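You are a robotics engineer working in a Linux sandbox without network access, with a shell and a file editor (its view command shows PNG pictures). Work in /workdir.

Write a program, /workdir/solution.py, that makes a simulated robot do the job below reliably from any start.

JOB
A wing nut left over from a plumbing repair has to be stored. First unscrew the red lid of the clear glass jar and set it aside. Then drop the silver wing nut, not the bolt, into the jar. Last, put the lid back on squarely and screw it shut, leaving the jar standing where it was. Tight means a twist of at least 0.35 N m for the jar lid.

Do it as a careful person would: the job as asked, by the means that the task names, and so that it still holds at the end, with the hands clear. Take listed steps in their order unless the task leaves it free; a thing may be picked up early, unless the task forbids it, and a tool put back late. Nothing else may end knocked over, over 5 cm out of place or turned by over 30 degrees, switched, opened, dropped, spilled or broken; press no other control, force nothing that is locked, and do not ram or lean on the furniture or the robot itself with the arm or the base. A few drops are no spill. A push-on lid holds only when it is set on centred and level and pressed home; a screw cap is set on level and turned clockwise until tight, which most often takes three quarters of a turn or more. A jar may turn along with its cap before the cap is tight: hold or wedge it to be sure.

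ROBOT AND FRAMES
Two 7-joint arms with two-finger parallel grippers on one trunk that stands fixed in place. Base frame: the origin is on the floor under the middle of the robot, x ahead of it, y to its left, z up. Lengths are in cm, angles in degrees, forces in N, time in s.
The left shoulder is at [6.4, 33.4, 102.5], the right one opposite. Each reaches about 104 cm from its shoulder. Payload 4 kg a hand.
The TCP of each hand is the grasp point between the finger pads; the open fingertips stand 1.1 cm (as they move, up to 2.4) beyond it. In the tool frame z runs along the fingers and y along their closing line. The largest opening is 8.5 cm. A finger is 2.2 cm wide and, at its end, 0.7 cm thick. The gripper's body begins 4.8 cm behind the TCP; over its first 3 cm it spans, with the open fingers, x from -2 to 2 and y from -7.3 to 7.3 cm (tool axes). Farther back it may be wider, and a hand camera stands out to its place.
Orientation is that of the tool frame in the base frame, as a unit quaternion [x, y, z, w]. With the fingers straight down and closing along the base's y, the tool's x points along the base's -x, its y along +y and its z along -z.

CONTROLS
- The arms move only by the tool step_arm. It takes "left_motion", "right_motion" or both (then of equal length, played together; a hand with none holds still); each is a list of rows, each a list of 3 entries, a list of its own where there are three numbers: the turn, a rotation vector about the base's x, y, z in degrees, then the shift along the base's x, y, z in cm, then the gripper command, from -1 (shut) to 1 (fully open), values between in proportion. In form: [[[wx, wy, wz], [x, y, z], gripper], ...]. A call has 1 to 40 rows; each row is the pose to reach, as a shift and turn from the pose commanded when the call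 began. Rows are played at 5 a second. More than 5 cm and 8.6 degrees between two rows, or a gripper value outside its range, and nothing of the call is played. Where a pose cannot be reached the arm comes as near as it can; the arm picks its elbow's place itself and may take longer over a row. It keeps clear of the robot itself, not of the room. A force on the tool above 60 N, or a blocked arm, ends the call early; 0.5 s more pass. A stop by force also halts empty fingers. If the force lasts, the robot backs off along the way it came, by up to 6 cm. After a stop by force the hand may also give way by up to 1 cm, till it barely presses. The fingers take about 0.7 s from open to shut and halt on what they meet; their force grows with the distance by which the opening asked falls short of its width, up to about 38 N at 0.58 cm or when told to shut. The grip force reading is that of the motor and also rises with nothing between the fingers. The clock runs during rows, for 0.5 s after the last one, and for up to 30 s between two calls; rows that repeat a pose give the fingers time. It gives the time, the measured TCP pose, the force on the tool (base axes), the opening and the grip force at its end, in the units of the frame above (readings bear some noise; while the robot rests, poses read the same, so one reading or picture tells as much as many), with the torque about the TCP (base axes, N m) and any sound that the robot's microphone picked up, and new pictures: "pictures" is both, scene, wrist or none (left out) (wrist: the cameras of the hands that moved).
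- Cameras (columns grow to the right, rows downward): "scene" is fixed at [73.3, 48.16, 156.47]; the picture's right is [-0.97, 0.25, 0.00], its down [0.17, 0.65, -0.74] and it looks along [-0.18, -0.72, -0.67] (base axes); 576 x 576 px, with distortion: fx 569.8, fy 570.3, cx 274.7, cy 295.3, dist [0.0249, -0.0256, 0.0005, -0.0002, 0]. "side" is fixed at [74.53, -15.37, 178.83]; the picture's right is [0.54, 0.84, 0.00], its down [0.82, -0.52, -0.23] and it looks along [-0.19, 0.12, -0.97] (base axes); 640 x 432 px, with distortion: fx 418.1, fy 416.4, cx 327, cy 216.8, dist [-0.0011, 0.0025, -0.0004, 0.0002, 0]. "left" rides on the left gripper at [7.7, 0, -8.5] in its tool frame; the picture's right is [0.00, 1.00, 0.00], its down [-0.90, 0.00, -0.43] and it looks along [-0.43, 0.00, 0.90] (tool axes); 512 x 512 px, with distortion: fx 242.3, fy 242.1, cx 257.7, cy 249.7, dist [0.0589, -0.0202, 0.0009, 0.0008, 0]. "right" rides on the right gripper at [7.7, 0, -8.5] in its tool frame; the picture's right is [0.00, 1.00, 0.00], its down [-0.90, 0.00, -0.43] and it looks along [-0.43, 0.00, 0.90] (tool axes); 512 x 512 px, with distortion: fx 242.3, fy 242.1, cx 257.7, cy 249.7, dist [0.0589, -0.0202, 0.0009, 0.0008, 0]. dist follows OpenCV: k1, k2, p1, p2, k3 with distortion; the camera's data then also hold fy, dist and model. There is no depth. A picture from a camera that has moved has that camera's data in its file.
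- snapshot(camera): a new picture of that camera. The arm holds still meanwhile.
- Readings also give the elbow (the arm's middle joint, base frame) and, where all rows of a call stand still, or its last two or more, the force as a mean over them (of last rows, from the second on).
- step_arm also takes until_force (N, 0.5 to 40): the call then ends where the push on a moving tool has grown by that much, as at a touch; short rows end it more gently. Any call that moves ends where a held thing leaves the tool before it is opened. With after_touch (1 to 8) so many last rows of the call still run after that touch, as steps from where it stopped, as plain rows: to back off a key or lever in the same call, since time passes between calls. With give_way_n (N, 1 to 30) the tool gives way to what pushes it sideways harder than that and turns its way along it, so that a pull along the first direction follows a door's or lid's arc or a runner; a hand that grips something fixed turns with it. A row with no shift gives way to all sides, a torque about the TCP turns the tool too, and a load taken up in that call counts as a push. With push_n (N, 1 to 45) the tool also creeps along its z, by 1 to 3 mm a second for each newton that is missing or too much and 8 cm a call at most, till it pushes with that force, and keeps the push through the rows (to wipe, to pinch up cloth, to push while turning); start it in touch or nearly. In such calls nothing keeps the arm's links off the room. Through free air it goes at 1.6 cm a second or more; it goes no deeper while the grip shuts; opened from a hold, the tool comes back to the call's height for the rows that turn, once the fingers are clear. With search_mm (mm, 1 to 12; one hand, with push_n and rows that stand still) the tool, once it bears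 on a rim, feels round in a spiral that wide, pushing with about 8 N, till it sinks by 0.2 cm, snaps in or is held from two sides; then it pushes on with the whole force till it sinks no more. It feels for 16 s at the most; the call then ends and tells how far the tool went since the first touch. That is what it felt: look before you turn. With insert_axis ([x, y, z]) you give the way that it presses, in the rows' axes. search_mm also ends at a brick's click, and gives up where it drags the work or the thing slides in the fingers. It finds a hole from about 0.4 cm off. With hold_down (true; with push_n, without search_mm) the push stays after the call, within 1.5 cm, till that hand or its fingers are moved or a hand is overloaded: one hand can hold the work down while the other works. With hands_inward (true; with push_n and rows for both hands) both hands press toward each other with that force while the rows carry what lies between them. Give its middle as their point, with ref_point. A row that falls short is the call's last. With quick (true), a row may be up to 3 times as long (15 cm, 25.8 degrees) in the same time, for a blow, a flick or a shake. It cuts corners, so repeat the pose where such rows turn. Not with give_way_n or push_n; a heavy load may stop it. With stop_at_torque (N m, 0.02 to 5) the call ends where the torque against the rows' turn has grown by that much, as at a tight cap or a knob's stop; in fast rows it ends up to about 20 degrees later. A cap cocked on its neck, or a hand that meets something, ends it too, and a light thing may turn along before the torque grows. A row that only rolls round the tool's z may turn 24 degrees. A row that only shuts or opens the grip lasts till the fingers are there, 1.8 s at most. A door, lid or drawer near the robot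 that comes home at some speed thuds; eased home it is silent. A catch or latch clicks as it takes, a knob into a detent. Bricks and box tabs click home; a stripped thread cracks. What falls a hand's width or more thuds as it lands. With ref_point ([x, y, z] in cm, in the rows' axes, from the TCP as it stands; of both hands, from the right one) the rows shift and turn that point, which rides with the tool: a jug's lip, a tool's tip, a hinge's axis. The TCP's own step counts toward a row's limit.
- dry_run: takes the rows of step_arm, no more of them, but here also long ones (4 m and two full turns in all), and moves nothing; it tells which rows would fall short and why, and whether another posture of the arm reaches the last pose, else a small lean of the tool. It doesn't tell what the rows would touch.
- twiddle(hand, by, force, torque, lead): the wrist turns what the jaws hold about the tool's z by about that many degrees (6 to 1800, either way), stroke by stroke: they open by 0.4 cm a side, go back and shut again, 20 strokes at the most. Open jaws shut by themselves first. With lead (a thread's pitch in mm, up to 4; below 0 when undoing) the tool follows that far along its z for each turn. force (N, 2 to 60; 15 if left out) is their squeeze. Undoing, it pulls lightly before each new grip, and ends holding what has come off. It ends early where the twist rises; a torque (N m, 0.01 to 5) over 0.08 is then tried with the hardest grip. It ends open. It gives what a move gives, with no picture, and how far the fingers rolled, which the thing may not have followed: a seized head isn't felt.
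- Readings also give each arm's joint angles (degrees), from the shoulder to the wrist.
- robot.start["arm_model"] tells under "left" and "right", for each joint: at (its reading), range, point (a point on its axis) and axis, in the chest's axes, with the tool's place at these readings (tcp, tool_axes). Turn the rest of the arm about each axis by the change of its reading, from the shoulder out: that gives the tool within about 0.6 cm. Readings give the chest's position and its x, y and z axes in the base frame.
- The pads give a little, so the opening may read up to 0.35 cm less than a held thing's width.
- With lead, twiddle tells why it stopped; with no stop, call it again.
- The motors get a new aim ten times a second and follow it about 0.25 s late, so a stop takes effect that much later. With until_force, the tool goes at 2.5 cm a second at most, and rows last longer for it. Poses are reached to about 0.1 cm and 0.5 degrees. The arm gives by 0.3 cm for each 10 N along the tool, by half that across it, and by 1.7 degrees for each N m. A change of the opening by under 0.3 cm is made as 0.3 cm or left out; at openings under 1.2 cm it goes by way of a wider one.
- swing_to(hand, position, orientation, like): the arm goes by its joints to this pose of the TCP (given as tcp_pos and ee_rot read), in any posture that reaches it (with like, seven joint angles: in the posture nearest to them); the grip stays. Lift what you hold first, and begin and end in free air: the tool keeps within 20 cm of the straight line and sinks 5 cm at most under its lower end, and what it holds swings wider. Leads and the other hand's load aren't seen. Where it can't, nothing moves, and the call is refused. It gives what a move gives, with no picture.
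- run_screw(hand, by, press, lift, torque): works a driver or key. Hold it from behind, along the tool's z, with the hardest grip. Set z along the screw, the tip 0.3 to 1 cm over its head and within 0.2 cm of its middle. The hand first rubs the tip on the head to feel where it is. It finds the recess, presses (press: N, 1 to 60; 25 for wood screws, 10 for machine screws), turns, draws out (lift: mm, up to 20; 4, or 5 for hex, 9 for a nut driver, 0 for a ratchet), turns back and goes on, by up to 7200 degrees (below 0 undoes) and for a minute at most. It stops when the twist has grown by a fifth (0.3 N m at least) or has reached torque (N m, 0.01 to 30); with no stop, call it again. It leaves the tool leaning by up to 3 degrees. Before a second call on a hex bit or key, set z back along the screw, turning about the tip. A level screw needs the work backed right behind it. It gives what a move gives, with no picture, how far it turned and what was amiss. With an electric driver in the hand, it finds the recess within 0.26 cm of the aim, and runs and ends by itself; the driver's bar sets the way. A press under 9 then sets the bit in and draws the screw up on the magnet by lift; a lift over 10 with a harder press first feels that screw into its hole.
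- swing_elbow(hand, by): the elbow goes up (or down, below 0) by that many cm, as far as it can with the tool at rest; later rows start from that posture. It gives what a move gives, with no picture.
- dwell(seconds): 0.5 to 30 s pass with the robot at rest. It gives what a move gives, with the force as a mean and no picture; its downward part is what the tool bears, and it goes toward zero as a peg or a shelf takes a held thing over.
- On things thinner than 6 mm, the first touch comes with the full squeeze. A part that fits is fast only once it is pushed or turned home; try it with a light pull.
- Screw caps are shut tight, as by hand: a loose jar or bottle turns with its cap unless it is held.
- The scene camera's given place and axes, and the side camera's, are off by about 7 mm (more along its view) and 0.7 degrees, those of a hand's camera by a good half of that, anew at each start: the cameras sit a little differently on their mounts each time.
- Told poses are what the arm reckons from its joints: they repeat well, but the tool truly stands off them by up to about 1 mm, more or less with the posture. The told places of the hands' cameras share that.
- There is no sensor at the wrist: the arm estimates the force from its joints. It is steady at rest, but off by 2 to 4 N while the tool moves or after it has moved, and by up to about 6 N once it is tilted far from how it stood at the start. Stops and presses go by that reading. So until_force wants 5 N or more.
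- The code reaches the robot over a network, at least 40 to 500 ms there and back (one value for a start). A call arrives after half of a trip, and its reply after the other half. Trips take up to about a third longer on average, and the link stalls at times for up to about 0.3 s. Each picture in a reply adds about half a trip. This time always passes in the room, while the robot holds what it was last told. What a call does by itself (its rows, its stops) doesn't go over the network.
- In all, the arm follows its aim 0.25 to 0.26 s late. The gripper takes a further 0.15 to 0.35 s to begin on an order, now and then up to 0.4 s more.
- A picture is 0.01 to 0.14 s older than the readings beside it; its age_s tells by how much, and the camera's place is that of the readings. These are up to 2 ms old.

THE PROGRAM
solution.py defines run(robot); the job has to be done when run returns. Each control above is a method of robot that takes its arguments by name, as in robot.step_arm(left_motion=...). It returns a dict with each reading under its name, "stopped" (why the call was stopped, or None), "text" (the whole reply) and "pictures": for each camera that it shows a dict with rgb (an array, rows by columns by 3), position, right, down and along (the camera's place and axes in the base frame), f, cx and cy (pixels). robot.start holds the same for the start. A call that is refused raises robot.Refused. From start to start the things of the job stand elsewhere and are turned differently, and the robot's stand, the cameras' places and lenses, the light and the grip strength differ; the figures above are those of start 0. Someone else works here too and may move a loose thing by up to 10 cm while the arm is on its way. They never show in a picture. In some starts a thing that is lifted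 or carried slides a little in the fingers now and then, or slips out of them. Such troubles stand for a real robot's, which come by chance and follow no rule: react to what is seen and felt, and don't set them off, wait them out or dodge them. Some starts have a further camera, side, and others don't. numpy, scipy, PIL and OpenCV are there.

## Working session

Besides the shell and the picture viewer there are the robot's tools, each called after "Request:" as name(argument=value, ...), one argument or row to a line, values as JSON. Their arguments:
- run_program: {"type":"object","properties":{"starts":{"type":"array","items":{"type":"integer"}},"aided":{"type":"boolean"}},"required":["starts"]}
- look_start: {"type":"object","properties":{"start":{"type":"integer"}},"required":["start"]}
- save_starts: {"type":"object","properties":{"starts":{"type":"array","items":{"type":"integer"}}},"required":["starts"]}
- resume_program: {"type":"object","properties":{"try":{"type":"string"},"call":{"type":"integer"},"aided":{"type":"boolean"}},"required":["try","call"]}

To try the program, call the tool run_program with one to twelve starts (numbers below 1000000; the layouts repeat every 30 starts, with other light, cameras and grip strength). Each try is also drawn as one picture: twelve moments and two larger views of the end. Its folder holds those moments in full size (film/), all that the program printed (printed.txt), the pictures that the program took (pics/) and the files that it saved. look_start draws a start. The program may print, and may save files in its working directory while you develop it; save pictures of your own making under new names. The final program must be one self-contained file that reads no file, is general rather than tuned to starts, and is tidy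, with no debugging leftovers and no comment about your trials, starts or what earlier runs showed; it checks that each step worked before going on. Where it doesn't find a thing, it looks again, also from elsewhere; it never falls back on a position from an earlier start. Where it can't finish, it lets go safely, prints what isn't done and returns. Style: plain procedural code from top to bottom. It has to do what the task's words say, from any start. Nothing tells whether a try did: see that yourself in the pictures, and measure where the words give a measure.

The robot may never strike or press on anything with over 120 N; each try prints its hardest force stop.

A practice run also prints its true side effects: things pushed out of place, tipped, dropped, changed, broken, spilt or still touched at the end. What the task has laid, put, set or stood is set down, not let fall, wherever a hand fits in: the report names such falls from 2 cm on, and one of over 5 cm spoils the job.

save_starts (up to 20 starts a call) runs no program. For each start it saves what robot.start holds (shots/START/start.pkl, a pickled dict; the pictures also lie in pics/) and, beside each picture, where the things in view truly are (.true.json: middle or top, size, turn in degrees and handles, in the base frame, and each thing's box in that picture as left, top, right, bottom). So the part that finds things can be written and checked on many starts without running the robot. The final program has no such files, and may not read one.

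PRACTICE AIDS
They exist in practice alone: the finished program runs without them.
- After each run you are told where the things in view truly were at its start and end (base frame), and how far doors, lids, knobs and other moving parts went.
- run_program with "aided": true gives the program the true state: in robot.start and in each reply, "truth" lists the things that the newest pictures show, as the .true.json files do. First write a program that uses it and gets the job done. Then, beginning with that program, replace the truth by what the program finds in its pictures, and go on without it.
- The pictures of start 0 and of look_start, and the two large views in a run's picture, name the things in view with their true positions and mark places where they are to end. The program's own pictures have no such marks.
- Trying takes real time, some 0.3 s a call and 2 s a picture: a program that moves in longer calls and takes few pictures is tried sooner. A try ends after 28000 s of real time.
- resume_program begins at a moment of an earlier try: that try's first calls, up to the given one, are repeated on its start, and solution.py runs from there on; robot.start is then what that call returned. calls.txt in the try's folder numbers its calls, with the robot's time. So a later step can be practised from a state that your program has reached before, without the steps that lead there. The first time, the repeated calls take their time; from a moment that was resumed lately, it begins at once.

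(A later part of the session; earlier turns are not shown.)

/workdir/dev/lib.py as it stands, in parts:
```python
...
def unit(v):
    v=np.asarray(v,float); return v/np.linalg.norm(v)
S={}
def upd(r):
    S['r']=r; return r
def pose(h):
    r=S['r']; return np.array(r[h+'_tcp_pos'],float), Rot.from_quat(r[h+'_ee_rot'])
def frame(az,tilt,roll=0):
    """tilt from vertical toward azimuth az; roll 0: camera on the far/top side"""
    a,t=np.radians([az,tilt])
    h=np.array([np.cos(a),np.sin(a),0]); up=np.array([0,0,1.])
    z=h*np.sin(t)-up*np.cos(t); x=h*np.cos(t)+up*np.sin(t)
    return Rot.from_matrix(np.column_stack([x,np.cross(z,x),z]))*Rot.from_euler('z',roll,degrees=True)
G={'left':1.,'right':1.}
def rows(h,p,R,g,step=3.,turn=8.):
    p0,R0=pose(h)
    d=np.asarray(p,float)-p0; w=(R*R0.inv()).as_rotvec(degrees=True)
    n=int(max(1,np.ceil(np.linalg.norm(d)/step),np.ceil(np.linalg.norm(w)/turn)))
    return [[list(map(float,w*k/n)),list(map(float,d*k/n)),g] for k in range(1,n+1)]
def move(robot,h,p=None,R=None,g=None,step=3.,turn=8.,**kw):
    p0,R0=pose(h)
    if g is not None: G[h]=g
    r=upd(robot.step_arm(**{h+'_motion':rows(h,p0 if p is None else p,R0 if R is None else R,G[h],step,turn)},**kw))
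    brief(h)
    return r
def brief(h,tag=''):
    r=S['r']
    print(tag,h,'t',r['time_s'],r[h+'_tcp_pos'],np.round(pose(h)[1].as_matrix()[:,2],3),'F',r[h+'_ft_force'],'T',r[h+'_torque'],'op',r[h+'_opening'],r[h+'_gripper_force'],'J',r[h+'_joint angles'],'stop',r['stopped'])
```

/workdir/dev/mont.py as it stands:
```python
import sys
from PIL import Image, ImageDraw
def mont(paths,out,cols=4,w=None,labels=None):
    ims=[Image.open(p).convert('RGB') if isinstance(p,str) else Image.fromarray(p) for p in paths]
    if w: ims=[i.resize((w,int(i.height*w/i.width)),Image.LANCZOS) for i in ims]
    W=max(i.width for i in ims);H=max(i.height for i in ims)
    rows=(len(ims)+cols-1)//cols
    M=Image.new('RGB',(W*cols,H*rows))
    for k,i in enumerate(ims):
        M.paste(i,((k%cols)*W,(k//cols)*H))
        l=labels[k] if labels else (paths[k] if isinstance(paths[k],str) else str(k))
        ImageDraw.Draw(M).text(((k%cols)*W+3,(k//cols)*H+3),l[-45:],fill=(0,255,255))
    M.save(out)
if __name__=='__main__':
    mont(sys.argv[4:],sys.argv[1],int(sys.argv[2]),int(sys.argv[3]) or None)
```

View /workdir/dev/m6.png

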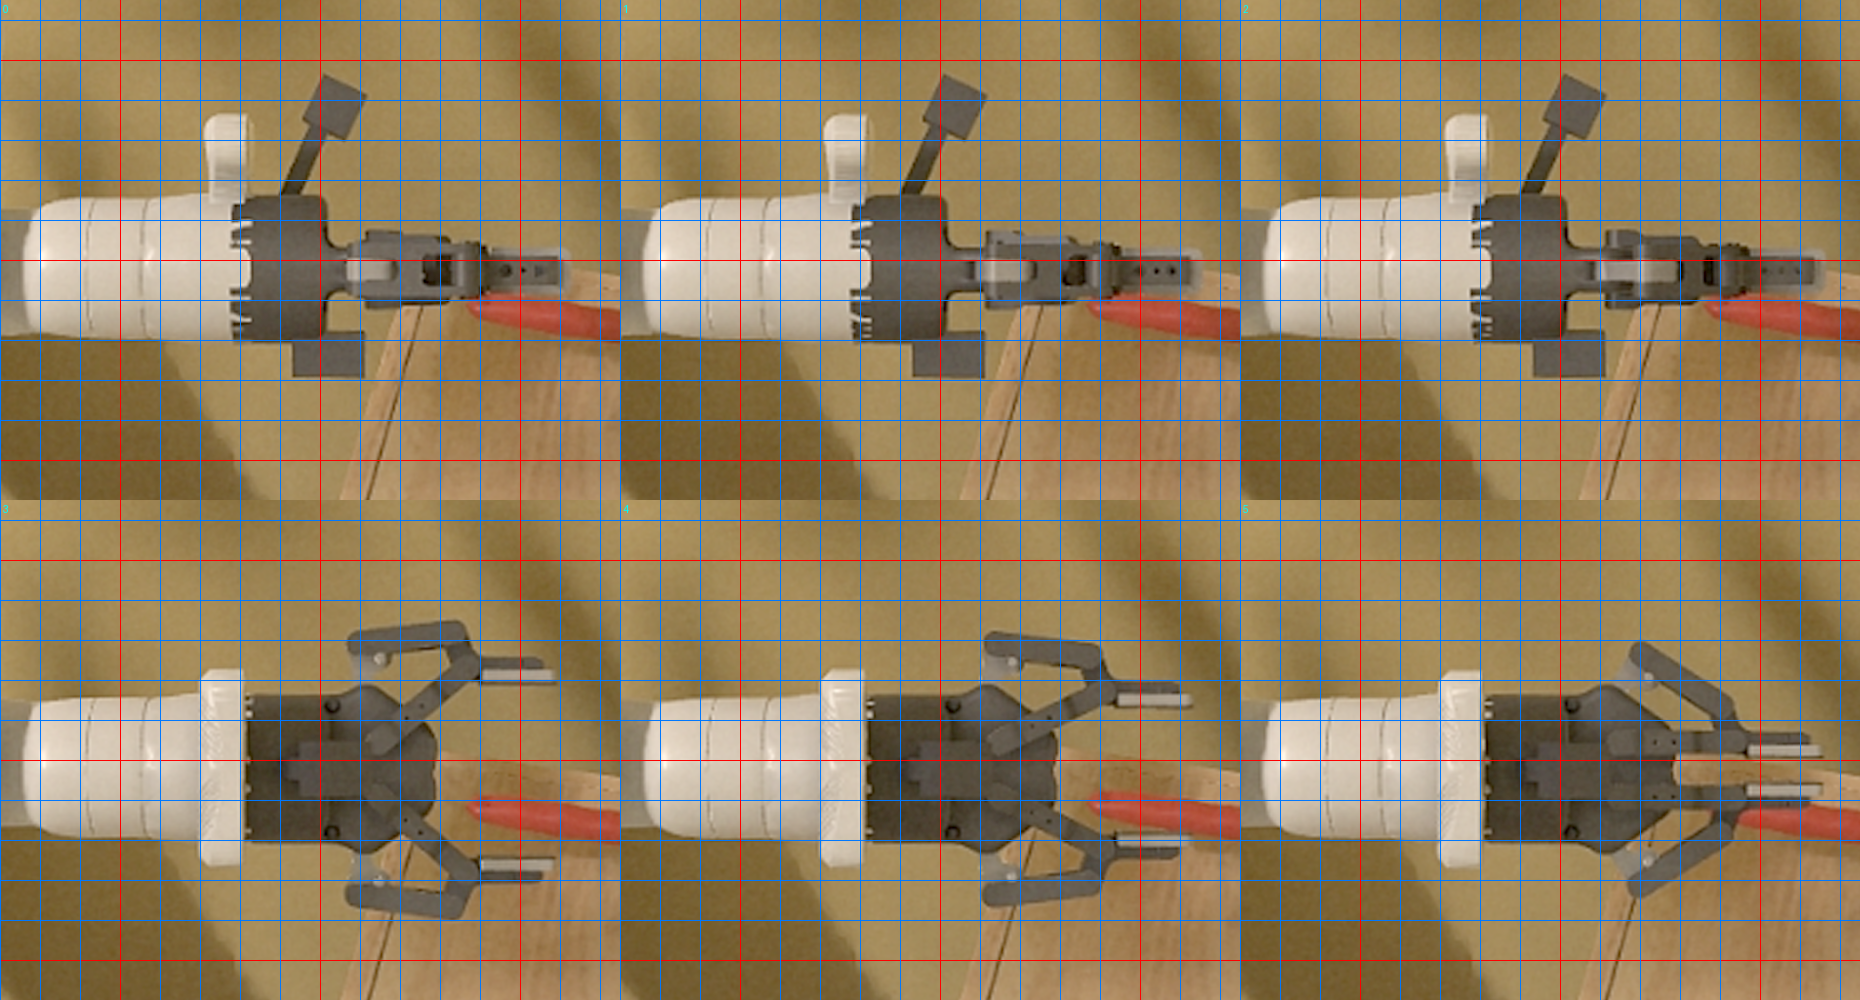

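```bash
cd /workdir; cat >> dev/lib.py <<'E'
from scipy.optimize import least_squares
def fk(robot,h,q):
    m=robot.start['arm_model'][h] if 'arm_model' in robot.start else MODEL[h]
    R=Rot.identity(); t=np.zeros(3); pts=[]
    for a,p,d in zip(m['axis'],m['point'],np.radians(np.array(q)-m['at'])):
        p=np.array(p); pts.append(R.apply(p)+t)
        r=Rot.from_rotvec(unit(a)*d); t=t+R.apply(p-r.apply(p)); R=R*r
    c=np.array(S['r']['chest position'])
    return R.apply(m['tcp'])+t+c, R*Rot.from_matrix(np.array(m['tool_axes']).T), np.array(pts)+c
def ik(robot,h,p,R,q0):
    q0=np.array(q0,float)
    def res(q):
        a,b,_=fk(robot,h,q)
        return np.r_[a-p,(b*R.inv()).as_rotvec(degrees=True)*.5,.02*q[2],.001*(q-q0)]
    s=least_squares(res,q0); return s.x
def swing(robot,h,p,R,q0):
    q=ik(robot,h,p,R,q0); print('ik',np.round(q))
    r=upd(robot.swing_to(hand=h,position=list(map(float,p)),orientation=list(map(float,R.as_quat())),like=list(map(float,q))))
    brief(h,'swing'); return r
def grip(robot,h,g,n=2,**kw):
    G[h]=g
    r=upd(robot.step_arm(**{h+'_motion':[[[0,0,0],[0,0,0],g]]*n},**kw)); brief(h,'grip'); return r
def thing(name):
    for t in S['r'].get('truth',[]):
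        if t['name']==name: return t
def tr():
    print('   truth',[(t['name'],t.get('centre'),t['yaw'],t.get('tilt')) for t in S['r']['truth'] if 'centre' in t])
E
cat dev/lib.py > solution.py; cat >> solution.py <<'E'
def run(robot):
    upd(robot.start)
    jar=np.array(thing('glass jar')['centre']); jar[2]=85
    swing(robot,'left',[64,8,110],frame(0,10,0),[20,40,0,40,0,90,-30])
    robot.snapshot(camera='left')
    move(robot,'left',[50,20,112],frame(0,70,0),pictures='wrist')
    move(robot,'left',[48,25,106],frame(0,0,0))
    az=10; R=frame(az,78); z=R.apply([0,0,1])
    swing(robot,'right',jar-14*z+[0,0,8],R,[0,30,0,100,0,-40,0])
    for roll in (-45,45,0):
        move(robot,'right',None,frame(az,78,roll),pictures='wrist')
    move(robot,'right',jar-8*z,R,pictures='wrist')
    move(robot,'right',jar,R,until_force=10,pictures='wrist')
    grip(robot,'right',-1,pictures='both'); tr()
    move(robot,'right',jar+[0,0,1],R,step=.5)
    R=frame(25,78)
    move(robot,'right',[66,2,86],R,step=1.5,pictures='both'); tr()
    move(robot,'right',[66,2,84.8],R,step=.3,until_force=6,pictures='both'); tr()
    for a in (-25,75,25):
        move(robot,'left',[66,2,97],frame(a,0),pictures='wrist')
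    tr()
    c=np.array(thing('jar lid')['centre'])
    move(robot,'left',[c[0],c[1],90.3],frame(-20,0),g=.8,step=1.5,pictures='both')
    print(S['r']['text'])
    for a in (90,120,-30):
        print(a,robot.dry_run(left_motion=rows('left',pose('left')[0],frame(a-20,0),.8))['text'])
    r=upd(robot.twiddle(hand='left',by=-90,force=40,lead=-3)); print(r['text'])
    r=grip(robot,'left',G['left'],pictures='both'); tr()
E
```

```text
(no output)
```

Request:
run_program(
  starts=[0],
  aided=true,
)

```text
start 0: the program crashed; ended at 47 s after 13 calls; force stops 0; side effects: parts jar was pushed out of place; parts jar is still touched; picture: runs/004_start0/film.png
truly, at the start (base frame, cm): glass jar middle [85.2, -13.6, 84.9], turned 163.0 degrees; wing nut middle [69.1, -12.9, 81.0], turned 167.0 degrees; parts jar top [85.2, -13.6, 80.4], turned 163.0 degrees
truly, at the end (base frame, cm): glass jar middle [66.1, 1.9, 85.9], turned 177.0 degrees; wing nut middle [69.1, -12.9, 81.0], turned 167.0 degrees; parts jar top [66.0, 2.0, 81.4], turned 177.0 degrees; jar lid middle [66.1, 1.9, 90.4], turned 177.0 degrees; bolt middle [71.8, 9.0, 80.9], turned -90.0 degrees; hand brush middle [78.7, -35.0, 83.9], turned -5.0 degrees; left low cupboard door middle [59.6, 1.4, 44.1], turned to 0.0 degrees (shut 0.0, open 108.0)
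truly, parts that move: left low cupboard door turns from 0 (shut) to 108 (open) degrees: 0 at the start, 0 to 0 on the way, 0 at the end
.3, 30.9, 85.2, -8.8, 79.9, -1.5] stop None
ik [ 18.  44.  -0. 120.  -9. -63.   2.]
swing right t 25.9 [71.71, -15.96, 95.91] [ 0.961  0.171 -0.215] F [-0.9, -1.0, -1.3] T [-0.57, -0.06, 0.4] op 8.52 0.0 J [17.7, 44.0, -0.2, 120.1, -8.7, -61.9, 2.7] stop None
 right t 27.9 [71.7, -15.99, 95.87] [ 0.964  0.174 -0.203] F [-0.3, 0.0, -2.3] T [-0.48, -0.1, 0.31] op 8.52 0.0 J [29.0, 45.0, 15.7, 120.8, -5.6, -61.8, 35.1] stop None
 right t 31.1 [71.75, -16.0, 95.93] [ 0.964  0.167 -0.205] F [0.0, -2.8, -0.4] T [-0.46, 0.09, 0.74] op 8.52 0.1 J [6.6, 46.0, -16.1, 119.7, -11.3, -64.8, -30.3] stop None
 right t 33.2 [71.68, -15.99, 95.88] [ 0.962  0.17  -0.213] F [-0.3, -0.8, -0.1] T [-0.64, 0.22, 0.45] op 8.52 0.1 J [17.9, 44.0, 0.0, 120.2, -8.8, -62.1, 2.5] stop None
 right t 34.8 [77.56, -14.93, 86.72] [ 0.964  0.168 -0.206] F [1.2, -0.5, -1.6] T [-0.5, -0.04, 0.47] op 8.52 0.0 J [17.3, 59.8, 0.5, 106.8, -7.7, -64.8, 1.4] stop None
 right t 38.8 [85.18, -13.64, 85.0] [ 0.963  0.169 -0.208] F [0.4, -1.7, -1.4] T [-0.44, 0.04, 0.65] op 8.52 0.1 J [16.6, 65.3, 1.1, 90.0, -7.3, -53.4, 2.1] stop None
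grip right t 41.0 [85.14, -13.59, 85.0] [ 0.964  0.167 -0.208] F [0.2, -1.3, -1.2] T [-0.49, 0.04, 0.63] op 7.12 37.7 J [16.7, 65.3, 1.2, 90.1, -7.4, -53.4, 2.2] stop None
   truth [('glass jar', [85.2, -13.6, 84.9], 162.0, 0), ('wing nut', [69.1, -12.9, 81.0], 167.0, 0), ('jar lid', [85.2, -13.7, 89.4], 162.0, 0), ('hand brush', [78.7, -35.0, 83.9], -5.0, 0), ('bolt', [71.8, 9.0, 80.9], -90.0, 0)]
 right t 42.6 [85.25, -13.62, 85.98] [ 0.963  0.169 -0.208] F [2.6, -2.8, -1.7] T [-0.52, 0.14, 0.74] op 7.12 36.9 J [16.6, 64.2, 1.2, 90.3, -7.3, -52.5, 2.3] stop None
 right t 46.9 [65.92, 2.0, 85.94] [ 0.885  0.416 -0.208] F [1.1, -1.4, -3.3] T [-0.38, -0.17, 0.52] op 7.12 37.1 J [30.5, 60.0, -4.8, 114.7, -8.7, -73.2, 4.8] stop None
Traceback (most recent call last):
  File "solution.py", line 74, in run
    move(robot,'right',[66,2,86],R,step=1.5,pictures='both'); tr()
                                                              ~~^^
  File "solution.py", line 57, in tr
    print('   truth',[(t['name'],t.get('centre'),t['yaw'],t.get('tilt')) for t in S['r']['truth'] if 'centre' in t])
                                                 ~^^^^^^^
KeyError: 'yaw'
```

```bash
cd /workdir; head -8 runs/004_start0/printed.txt; cat runs/004_start0/calls.txt; python3 dev/mont.py dev/m.png 4 480 $(ls runs/004_start0/pics/*.png | tail -n +5)
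```

```text
ik [ 25.  41.  -0.  38.   4.  92. -25.]
swing left t 9.2 [64.0, 8.05, 109.99] [ 0.175  0.002 -0.985] F [1.7, -0.8, 0.1] T [0.04, 0.47, 0.11] op 8.52 0.0 J [25.5, 40.5, 0.8, 38.5, 3.8, 91.9, -24.5] stop None
 left t 13.0 [49.96, 19.99, 111.95] [ 0.939 -0.003 -0.344] F [1.2, -0.3, -1.1] T [-0.09, 0.07, -0.13] op 8.52 0.1 J [40.8, -3.8, 0.0, 137.9, 112.3, 41.3, -135.0] stop None
 left t 17.4 [48.07, 25.0, 106.07] [ 0.004  0.002 -1.   ] F [-0.1, -1.6, 0.5] T [0.25, 0.06, 0.19] op 8.52 0.2 J [33.0, 17.3, 30.9, 85.2, -8.8, 79.9, -1.5] stop None
ik [ 18.  44.  -0. 120.  -9. -63.   2.]
swing right t 25.9 [71.71, -15.96, 95.91] [ 0.961  0.171 -0.215] F [-0.9, -1.0, -1.3] T [-0.57, -0.06, 0.4] op 8.52 0.0 J [17.7, 44.0, -0.2, 120.1, -8.7, -61.9, 2.7] stop None
 right t 27.9 [71.7, -15.99, 95.87] [ 0.964  0.174 -0.203] F [-0.3, 0.0, -2.3] T [-0.48, -0.1, 0.31] op 8.52 0.0 J [29.0, 45.0, 15.7, 120.8, -5.6, -61.8, 35.1] stop None
 right t 31.1 [71.75, -16.0, 95.93] [ 0.964  0.167 -0.205] F [0.0, -2.8, -0.4] T [-0.46, 0.09, 0.74] op 8.52 0.1 J [6.6, 46.0, -16.1, 119.7, -11.3, -64.8, -30.3] stop None
1 9.2 s swing_to
2 9.5 s snapshot
3 13.0 s step_arm
4 17.4 s step_arm
5 25.9 s swing_to
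6 27.9 s step_arm
7 31.1 s step_arm
8 33.2 s step_arm
9 34.8 s step_arm
10 38.8 s step_arm
11 41.0 s step_arm
12 42.6 s step_arm
13 46.9 s step_arm
```

View /workdir/dev/m.png

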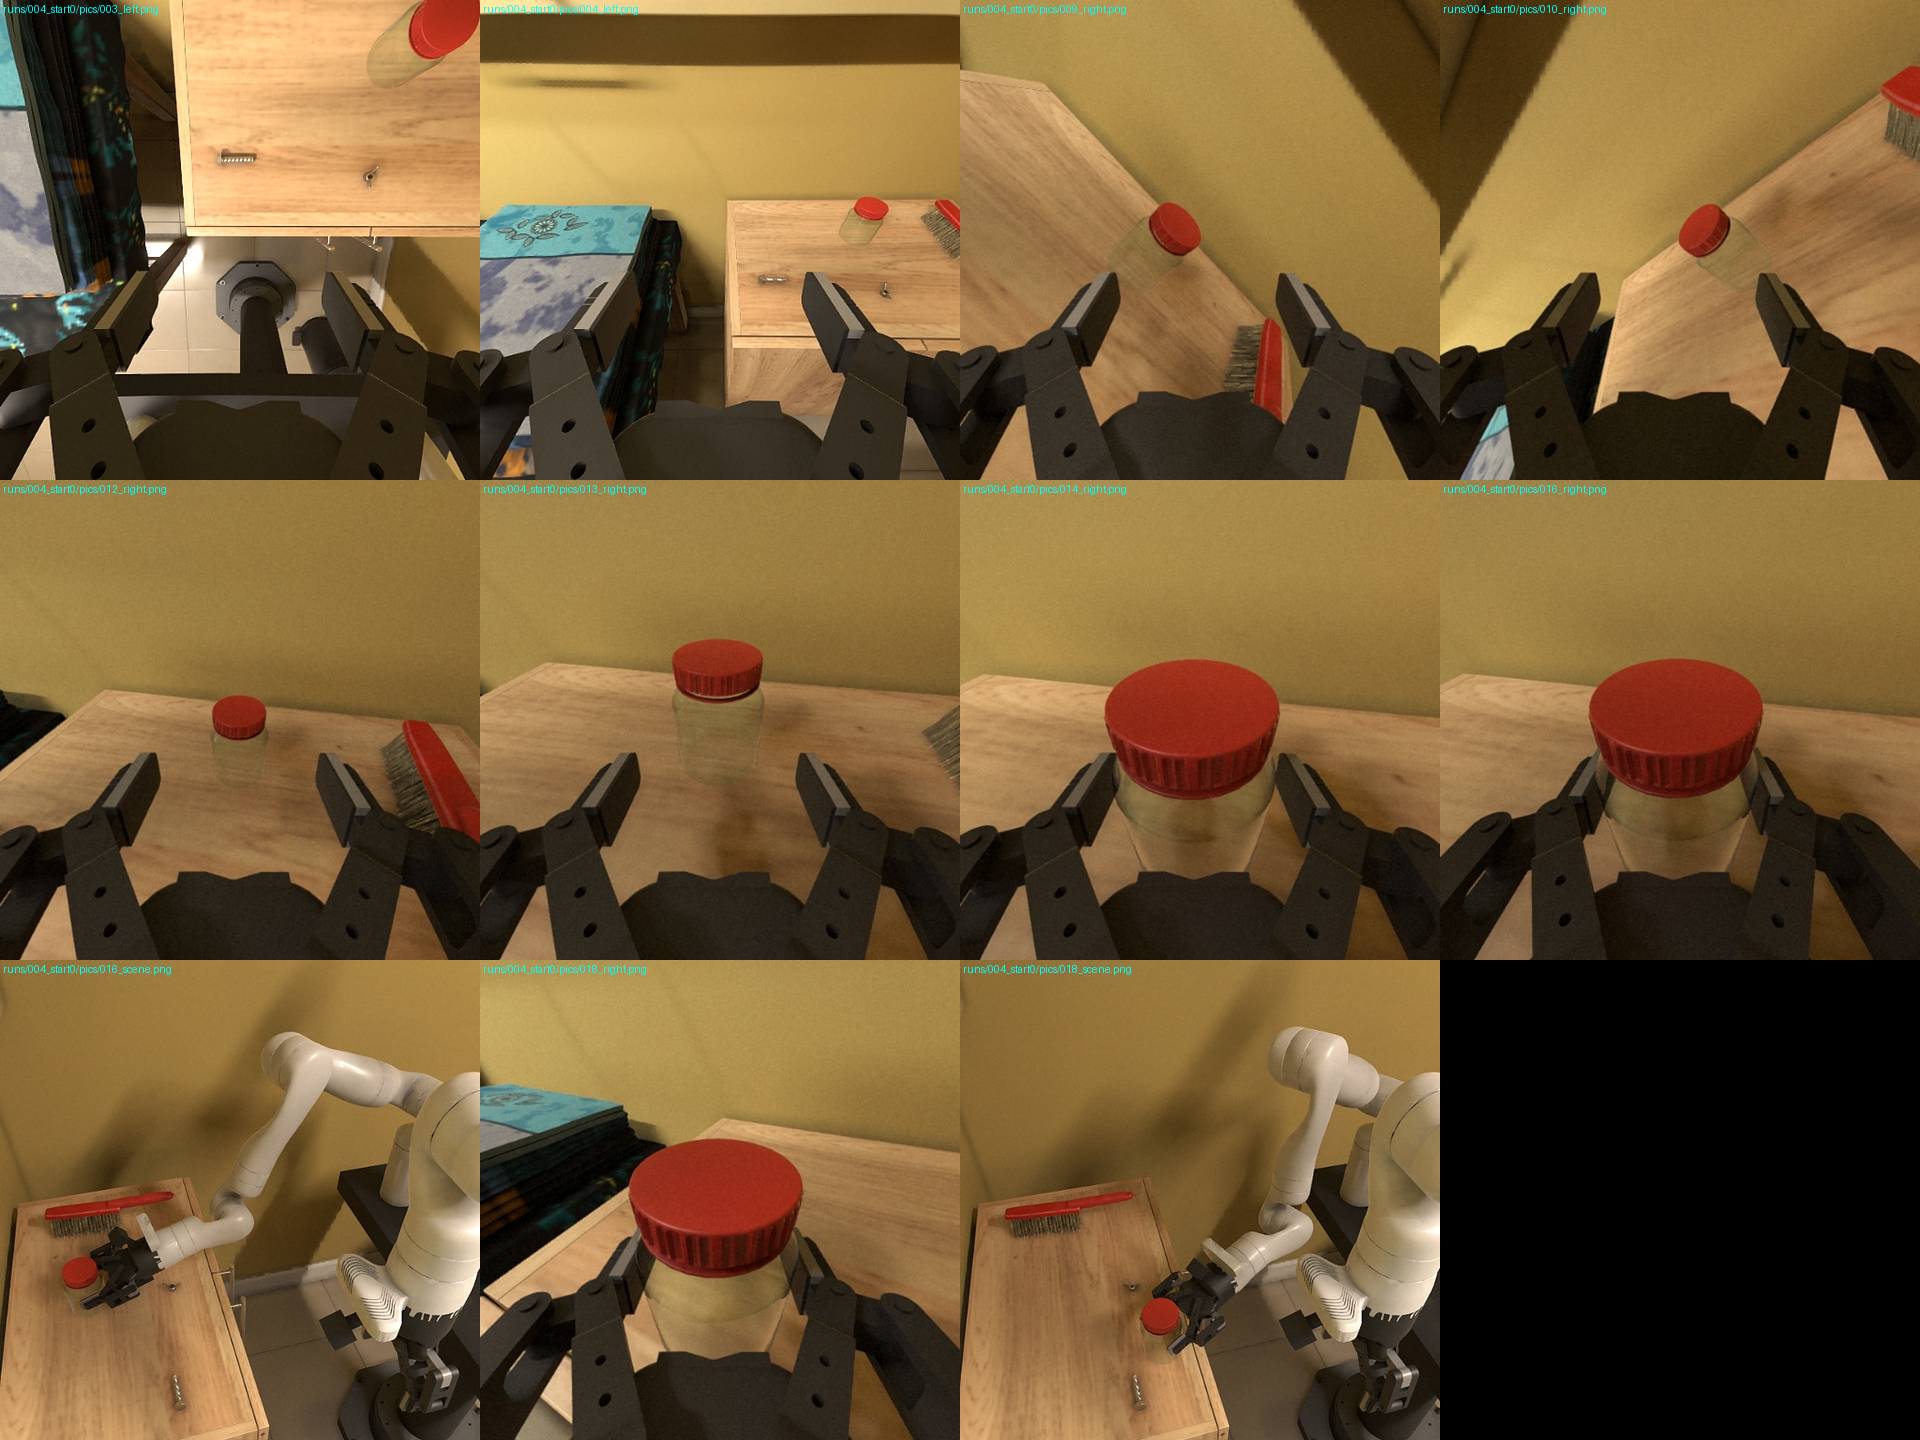

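```bash
cd /workdir; sed -i "s/t\['yaw'\],t.get('tilt'))/t.get('yaw'),t.get('tilt'))/" dev/lib.py; cat dev/lib.py > solution.py; cat >> solution.py <<'E'
def run(robot):
    upd(robot.start); G['right']=-1
    R=frame(25,78)
    move(robot,'right',[66,2,84.8],R,step=.3,until_force=6,pictures='both'); tr()
    for a in (-25,75,25):
        move(robot,'left',[66,2,97],frame(a,0),pictures='wrist')
    tr()
    c=np.array(thing('jar lid')['centre'])
    move(robot,'left',[c[0],c[1],90.3],frame(-20,0),g=.8,step=1.5,pictures='both')
    print(S['r']['text'])
    for a in (-70,-30,60,90,120):
        print(a,robot.dry_run(left_motion=rows('left',pose('left')[0],frame(a-20,0),.8))['text'])
    r=upd(robot.twiddle(hand='left',by=-90,force=40,lead=-3)); print(r['text'])
    r=upd(robot.step_arm(left_motion=[[[0,0,0],[0,0,0],r['left_opening']/4.25-1]],pictures='both')); tr()
E
```

```text
(no output)
```

Request:
resume_program(
  try="004_start0",
  call=13,
  aided=true,
)

```text
start 0: the program ran to its end; ended at 79 s after 12 calls; force stops 0; side effects: parts jar was pushed out of place; parts jar is still touched; picture: runs/005_start0/film.png
truly, at the start (base frame, cm): glass jar middle [85.2, -13.6, 84.9], turned 163.0 degrees; wing nut middle [69.1, -12.9, 81.0], turned 167.0 degrees; parts jar top [85.2, -13.6, 80.4], turned 163.0 degrees
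truly, at the end (base frame, cm): glass jar middle [66.1, 2.0, 84.9], turned 177.0 degrees; wing nut middle [69.1, -12.9, 81.0], turned 167.0 degrees; parts jar top [66.1, 2.0, 80.4], turned 177.0 degrees; jar lid middle [66.1, 2.0, 89.5], turned -91.0 degrees; bolt middle [71.8, 9.0, 80.9], turned -90.0 degrees; hand brush middle [78.7, -35.0, 83.9], turned -5.0 degrees; left low cupboard door middle [59.6, 1.4, 44.1], turned to 0.0 degrees (shut 0.0, open 108.0)
truly, parts that move: left low cupboard door turns from 0 (shut) to 108 (open) degrees: 0 at the start, 0 to 0 on the way, 0 at the end
0.02] op 8.52 0.2 J [31.6, 60.2, 25.0, 22.6, -21.8, 99.1, -46.7] stop None
   truth [('glass jar', [66.2, 2.0, 84.9], 177.0, 0), ('wing nut', [69.1, -12.9, 81.0], 167.0, 0), ('jar lid', [66.2, 2.0, 89.4], 177.0, 0), ('bolt', [71.8, 9.0, 80.9], -90.0, 0), ('hand brush', [78.7, -35.0, 83.9], -5.0, 0), ('left low cupboard door', [59.6, 1.4, 44.1], None, None)]
 left t 60.5 [66.14, 1.96, 90.35] [ 0.001  0.004 -1.   ] F [0.4, 1.3, 0.0] T [-0.26, 0.26, 0.05] op 7.64 0.1 J [32.1, 60.1, 18.4, 34.7, -15.7, 86.8, -1.8] stop None
time_s: 60.5
left_tcp_pos: [66.14, 1.96, 90.35]
left_ee_rot: [0.985, -0.174, 0.0, -0.002]
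left_ft_force: [0.4, 1.3, 0.0]
left_torque: [-0.26, 0.26, 0.05]
left_opening: 7.64
left_gripper_force: 0.1
left_joint angles: [32.1, 60.1, 18.4, 34.7, -15.7, 86.8, -1.8]
left_elbow: [37.3, 13.99, 123.32]
right_tcp_pos: [66.05, 2.03, 85.01]
right_ee_rot: [0.758, 0.17, 0.615, -0.138]
right_ft_force: [-0.9, -3.0, 1.0]
right_torque: [-0.43, -0.23, 0.84]
right_opening: 7.12
right_gripper_force: 37.1
right_joint angles: [30.6, 61.5, -4.6, 114.0, -8.5, -74.0, 4.8]
right_elbow: [38.1, -14.71, 122.59]
left joints allow a turn about the tool's z of: [190.0, -180.0]
chest position: [0.0, -0.0, 102.46]
chest axes: [[1.0, 0.0, 0.0001], [0.0, 1.0, 0.0], [-0.0001, 0.0, 1.0]]
-70 every row is in reach
-30 every row is in reach
60 every row is in reach
90 every row is in reach
120 every row is in reach
time_s: 77.7
left_tcp_pos: [66.19, 1.98, 90.44]
left_ee_rot: [0.822, 0.57, 0.0, -0.002]
left_ft_force: [-0.9, -0.2, -0.6]
left_mean force: [0.16, -0.24, 0.06]
left_torque: [0.0, 0.13, 0.02]
left_opening: 7.56
left_gripper_force: 0.1
left_joint angles: [32.7, 60.3, 21.5, 34.4, -18.5, 87.5, -90.3]
left_elbow: [37.2, 13.71, 123.1]
right_tcp_pos: [66.03, 2.04, 85.01]
right_ee_rot: [0.758, 0.169, 0.615, -0.137]
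right_ft_force: [-1.9, -2.5, 1.1]
right_mean force: [-1.95, -2.48, 1.08]
right_torque: [-0.52, -0.28, 0.65]
right_opening: 7.12
right_gripper_force: 38.0
right_joint angles: [30.6, 61.5, -4.6, 114.0, -8.6, -74.1, 4.8]
right_elbow: [38.1, -14.6, 122.61]
chest position: [0.0, -0.0, 102.46]
chest axes: [[1.0, 0.0, 0.0001], [0.0, 1.0, 0.0], [-0.0001, 0.0, 1.0]]
fingers rolled: -90.0
strokes: 3
   truth [('glass jar', [66.1, 2.0, 84.9], 177.0, 0), ('wing nut', [69.1, -12.9, 81.0], 167.0, 0), ('jar lid', [66.1, 2.0, 89.5], -91.0, 0), ('bolt', [71.8, 9.0, 80.9], -90.0, 0), ('hand brush', [78.7, -35.0, 83.9], -5.0, 0), ('left low cupboard door', [59.6, 1.4, 44.1], None, None)]
```

```bash
cd /workdir; head -6 runs/005_start0/printed.txt; cat runs/005_start0/calls.txt | tail -12; ls runs/005_start0/pics runs/005_start0/film; python3 dev/mont.py dev/m.png 4 400 $(ls runs/005_start0/pics/*.png | tail -n 8) $(ls runs/005_start0/film/*.png | tail -n 4)
```

```text
 right t 48.6 [66.06, 2.02, 85.02] [ 0.887  0.414 -0.206] F [-1.1, -3.2, -1.0] T [-0.37, -0.22, 0.86] op 7.12 37.3 J [30.6, 61.5, -4.6, 113.9, -8.6, -74.1, 4.7] stop None
   truth [('glass jar', [66.2, 2.0, 84.9], 177.0, 0), ('wing nut', [69.1, -12.9, 81.0], 167.0, 0), ('jar lid', [66.2, 2.0, 89.4], 177.0, 0), ('bolt', [71.8, 9.0, 80.9], -90.0, 0), ('hand brush', [78.7, -35.0, 83.9], -5.0, 0), ('left low cupboard door', [59.6, 1.4, 44.1], None, None)]
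 left t 52.6 [66.01, 1.92, 97.05] [-0.004  0.001 -1.   ] F [1.4, 0.0, 0.0] T [-0.05, 0.41, 0.04] op 8.52 0.0 J [30.4, 60.5, 19.0, 21.1, -16.8, 99.6, 1.3] stop None
 left t 56.1 [66.05, 1.95, 97.01] [ 0.003 -0.    -1.   ] F [1.8, -0.2, 0.3] T [0.07, 0.57, 0.05] op 8.52 0.0 J [32.9, 60.2, 31.4, 23.2, -27.3, 99.2, -96.2] stop None
 left t 58.3 [66.04, 2.06, 96.93] [-0.     0.002 -1.   ] F [1.5, -0.9, -0.7] T [0.2, 0.45, -0.02] op 8.52 0.2 J [31.6, 60.2, 25.0, 22.6, -21.8, 99.1, -46.7] stop None
   truth [('glass jar', [66.2, 2.0, 84.9], 177.0, 0), ('wing nut', [69.1, -12.9, 81.0], 167.0, 0), ('jar lid', [66.2, 2.0, 89.4], 177.0, 0), ('bolt', [71.8, 9.0, 80.9], -90.0, 0), ('hand brush', [78.7, -35.0, 83.9], -5.0, 0), ('left low cupboard door', [59.6, 1.4, 44.1], None, None)]
14 48.6 s step_arm
15 52.6 s step_arm
16 56.1 s step_arm
17 58.3 s step_arm
18 60.5 s step_arm
19 61.0 s dry_run
20 61.2 s dry_run
21 61.4 s dry_run
22 61.6 s dry_run
23 61.9 s dry_run
24 77.7 s twiddle
25 78.6 s step_arm
runs/005_start0/film:
00_0s.png
01_9s.png
02_17s.png
03_26s.png
04_31s.png
05_39s.png
06_49s.png
07_56s.png
08_61s.png
09_78s.png
10_79s.png
11_79s.png

runs/005_start0/pics:
019_right.json
019_right.png
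019_scene.json
019_scene.png
020_right.json
020_right.png
020_scene.json
020_scene.png
021_left.json
021_left.png
022_left.json
022_left.png
024_left.json
024_left.png
025_left.json
025_left.png
025_scene.json
025_scene.png
033_left.json
033_left.png
033_scene.json
033_scene.png
```

View /workdir/dev/m.png

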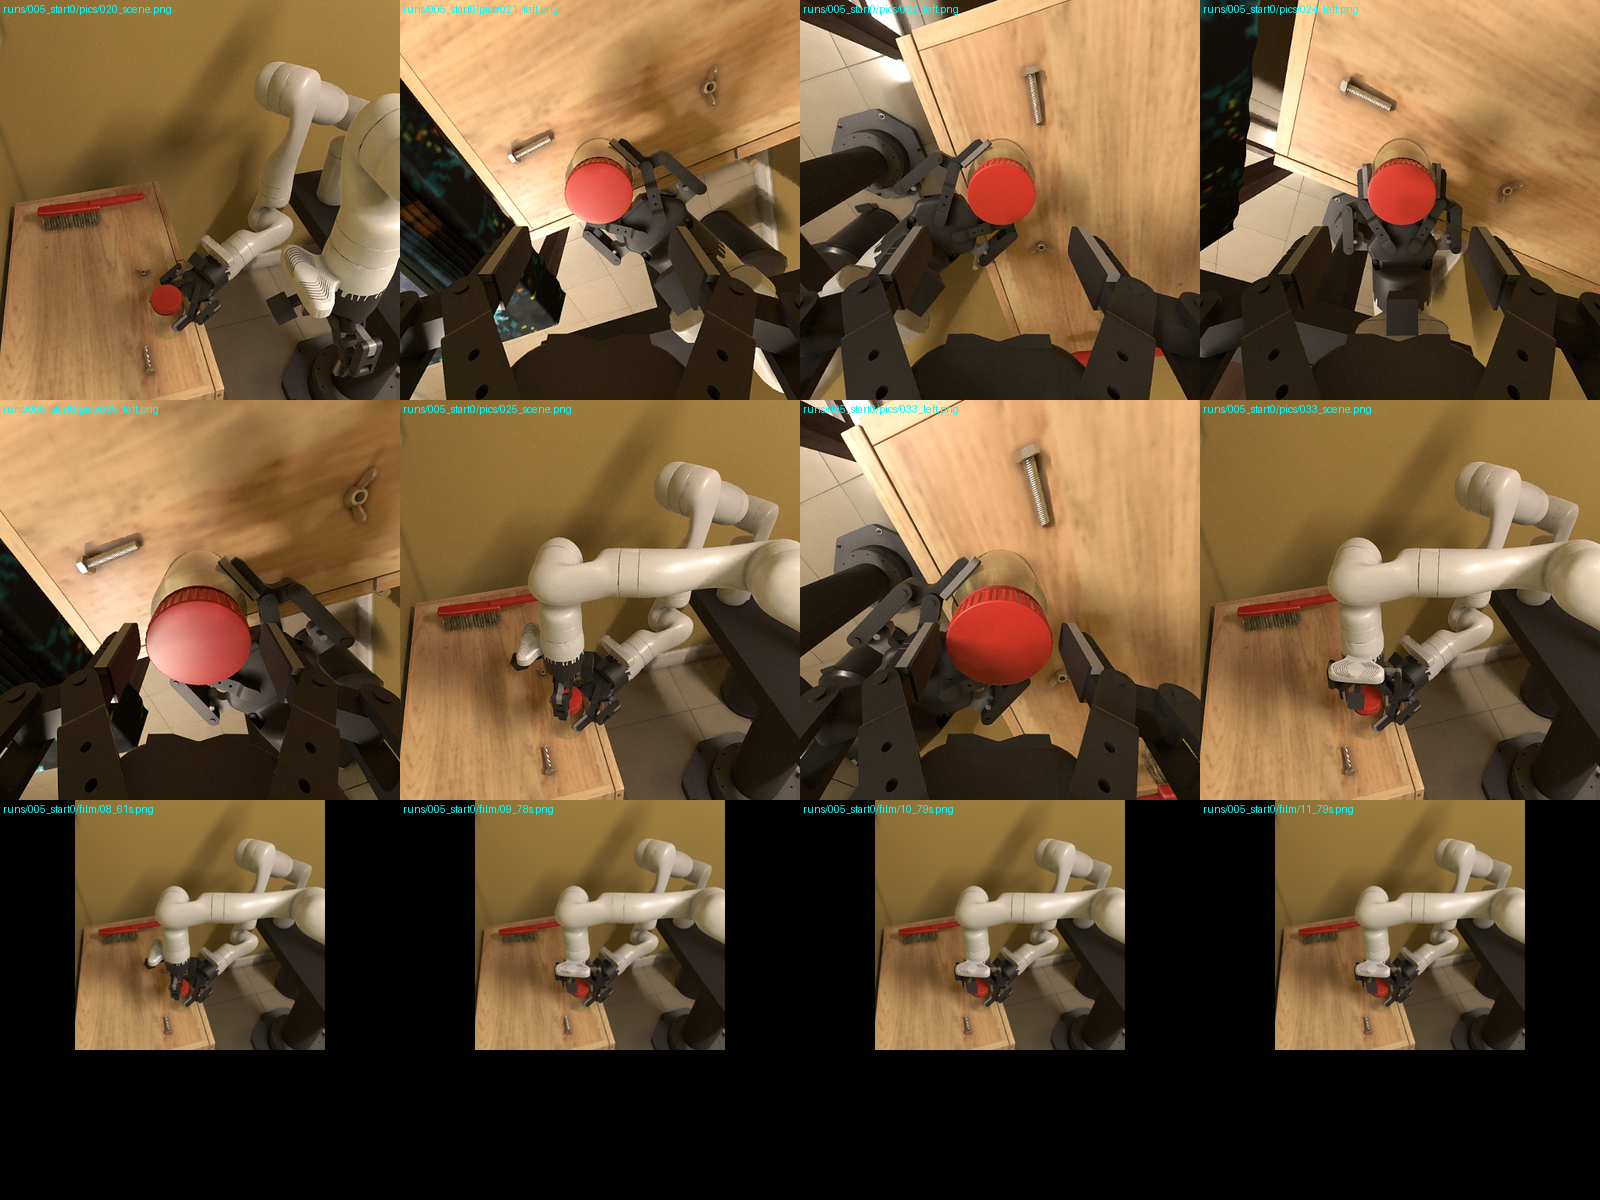

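```bash
cd /workdir; cat dev/lib.py > solution.py; cat >> solution.py <<'E'
def rel(robot,w,d,n,**kw):
    r=upd(robot.step_arm(left_motion=[[[0,0,w*k/n],[0,0,d*k/n],G['left']] for k in range(1,n+1)],**kw))
    print('rel',w,d,r['time_s'],r['left_tcp_pos'],'yaw',round(np.degrees(np.arctan2(*pose('left')[1].apply([1,0,0])[1::-1])),1),'F',r['left_ft_force'],r['right_ft_force'],'T',r['left_torque'],r['right_torque'],r['left_opening'],r['stopped'],[l for l in r['text'].split('\n') if not l.startswith(('left','right','chest','time'))])
    return r
def lid():
    upd({**S['r'],'truth':ROB[0].snapshot(camera='left')['truth']})
    t=thing('jar lid'); print('     lid',t['centre'],t['yaw'],t['tilt'],t['foot_top_z'],'jar',thing('glass jar')['yaw'])
ROB=[]
def run(robot):
    ROB.append(robot)
    upd(robot.start); G['right']=-1
    for k in range(6):
        grip(robot,'left',-1,1)
        rel(robot,90,.075,12)
        r=rel(robot,0,.6,4,until_force=10)
        lid()
        if r['stopped'] is None and r['left_ft_force'][2]>-5: break
        rel(robot,0,-.3,1)
        grip(robot,'left',.75,1)
        move(robot,'left',[66.15,2,90.3+.075*(k+1)],frame(-20,0))
    rel(robot,0,4,4,pictures='both'); tr()
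    robot.snapshot(camera='right')
E
```

```text
(no output)
```

Request:
resume_program(
  try="005_start0",
  call=18,
  aided=true,
)

```text
start 0: the program ran to its end; ended at 109 s after 27 calls; force stops 0; side effects: parts jar was pushed out of place; parts jar is still touched; parts jar/cap is still touched; picture: runs/006_start0/film.png
truly, at the start (base frame, cm): glass jar middle [85.2, -13.6, 84.9], turned 163.0 degrees; wing nut middle [69.1, -12.9, 81.0], turned 167.0 degrees; parts jar top [85.2, -13.6, 80.4], turned 163.0 degrees
truly, at the end (base frame, cm): glass jar middle [66.1, 2.1, 85.1], turned 178.0 degrees; parts jar top [66.1, 2.1, 80.6], turned 178.0 degrees; jar lid middle [66.1, 2.0, 94.4], turned 177.0 degrees; bolt middle [71.8, 9.0, 80.9], turned -90.0 degrees; hand brush middle [78.7, -35.0, 83.9], turned -5.0 degrees; left low cupboard door middle [59.6, 1.4, 44.1], turned to 0.0 degrees (shut 0.0, open 108.0)
truly, parts that move: left low cupboard door turns from 0 (shut) to 108 (open) degrees: 0 at the start, 0 to 0 on the way, 0 at the end
left t 84.3 [66.15, 1.94, 90.77] [ 0.001 -0.002 -1.   ] F [1.3, 0.1, -0.5] T [-0.04, 0.37, 0.11] op 7.44 0.2 J [35.4, 60.6, 31.5, 35.3, -27.1, 88.3, -87.7] stop None
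 left t 87.4 [66.1, 2.02, 90.68] [-0.002 -0.002 -1.   ] F [1.4, 0.2, -0.1] T [-0.04, 0.36, 0.12] op 7.44 0.0 J [31.4, 59.7, 16.3, 34.6, -14.1, 86.9, -2.3] stop None
grip left t 89.3 [66.1, 2.06, 90.69] [-0.002  0.    -1.   ] F [1.6, -0.7, 1.7] T [0.19, 0.33, 0.11] op 6.12 37.7 J [31.4, 59.7, 16.4, 34.8, -14.1, 86.8, -2.4] stop None
rel 90 0.075 92.4 [66.15, 1.97, 90.78] yaw 70.5 F [1.0, -1.0, 3.7] [-0.6, -1.8, 0.4] T [0.06, 0.19, -0.11] [-0.46, -0.27, 0.83] 6.12 None []
rel 0 0.6 94.5 [66.12, 2.01, 90.98] yaw 70.4 F [0.3, -0.7, -3.4] [-0.9, -1.3, -1.3] T [0.15, 0.22, -0.09] [-0.35, -0.25, 0.59] 6.12 stopped in row 4 (left hand): the force on the tool changed by as much as was asked; the commanded pose now lies on the row's line, as far along as the tool got ["stopped in row 4 (left hand): the force on the tool changed by as much as was asked; the commanded pose now lies on the row's line, as far along as the tool got"]
     lid [66.1, 2.1, 89.9] 87.0 0 [89.1, 90.6] jar 178.0
rel 0 -0.3 95.8 [66.13, 2.02, 90.8] yaw 70.4 F [0.0, -0.4, 2.3] [0.6, -1.0, -5.6] T [0.1, 0.27, -0.03] [-0.31, -0.24, 0.56] 6.12 None []
grip left t 97.1 [66.13, 2.04, 90.66] [ 0.  0. -1.] F [0.8, -1.6, 1.0] T [0.18, 0.35, -0.03] op 7.48 0.0 J [35.3, 60.7, 31.4, 35.2, -27.0, 88.4, -88.3] stop None
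 left t 100.2 [66.13, 2.02, 90.55] [-0.004  0.003 -1.   ] F [2.1, -0.9, -0.7] T [0.15, 0.46, 0.02] op 7.48 0.1 J [31.4, 60.0, 16.2, 34.2, -13.9, 87.2, -2.3] stop None
grip left t 102.1 [66.15, 2.0, 90.54] [-0.003  0.007 -1.   ] F [1.0, 1.9, 0.9] T [0.09, 0.26, 0.03] op 6.04 37.3 J [31.5, 60.1, 16.3, 34.1, -13.8, 87.3, -2.5] stop None
rel 90 0.075 105.2 [66.16, 2.04, 90.64] yaw 70.0 F [1.1, 0.5, 0.3] [-0.1, -2.9, -3.7] T [0.09, 0.36, 0.03] [-0.5, 0.0, 0.51] 6.04 None []
rel 0 0.6 106.8 [66.14, 2.0, 91.19] yaw 70.0 F [0.8, 0.7, -1.5] [0.5, -2.8, -2.8] T [0.01, 0.29, 0.02] [-0.47, -0.05, 0.57] 6.04 None []
     lid [66.1, 2.0, 90.4] 177.0 0 [89.7, 91.2] jar 178.0
rel 0 4 108.7 [66.09, 1.96, 95.17] yaw 70.0 F [2.0, -1.0, -0.5] [0.7, -2.1, -3.5] T [0.08, 0.56, 0.0] [-0.46, -0.08, 0.59] 6.04 None []
   truth [('glass jar', [66.1, 2.1, 85.1], 178.0, 0), ('jar lid', [66.1, 1.9, 94.4], 177.0, 0), ('bolt', [71.8, 9.0, 80.9], -90.0, 0), ('hand brush', [78.7, -35.0, 83.9], -5.0, 0), ('left low cupboard door', [59.6, 1.4, 44.1], None, None)]
```

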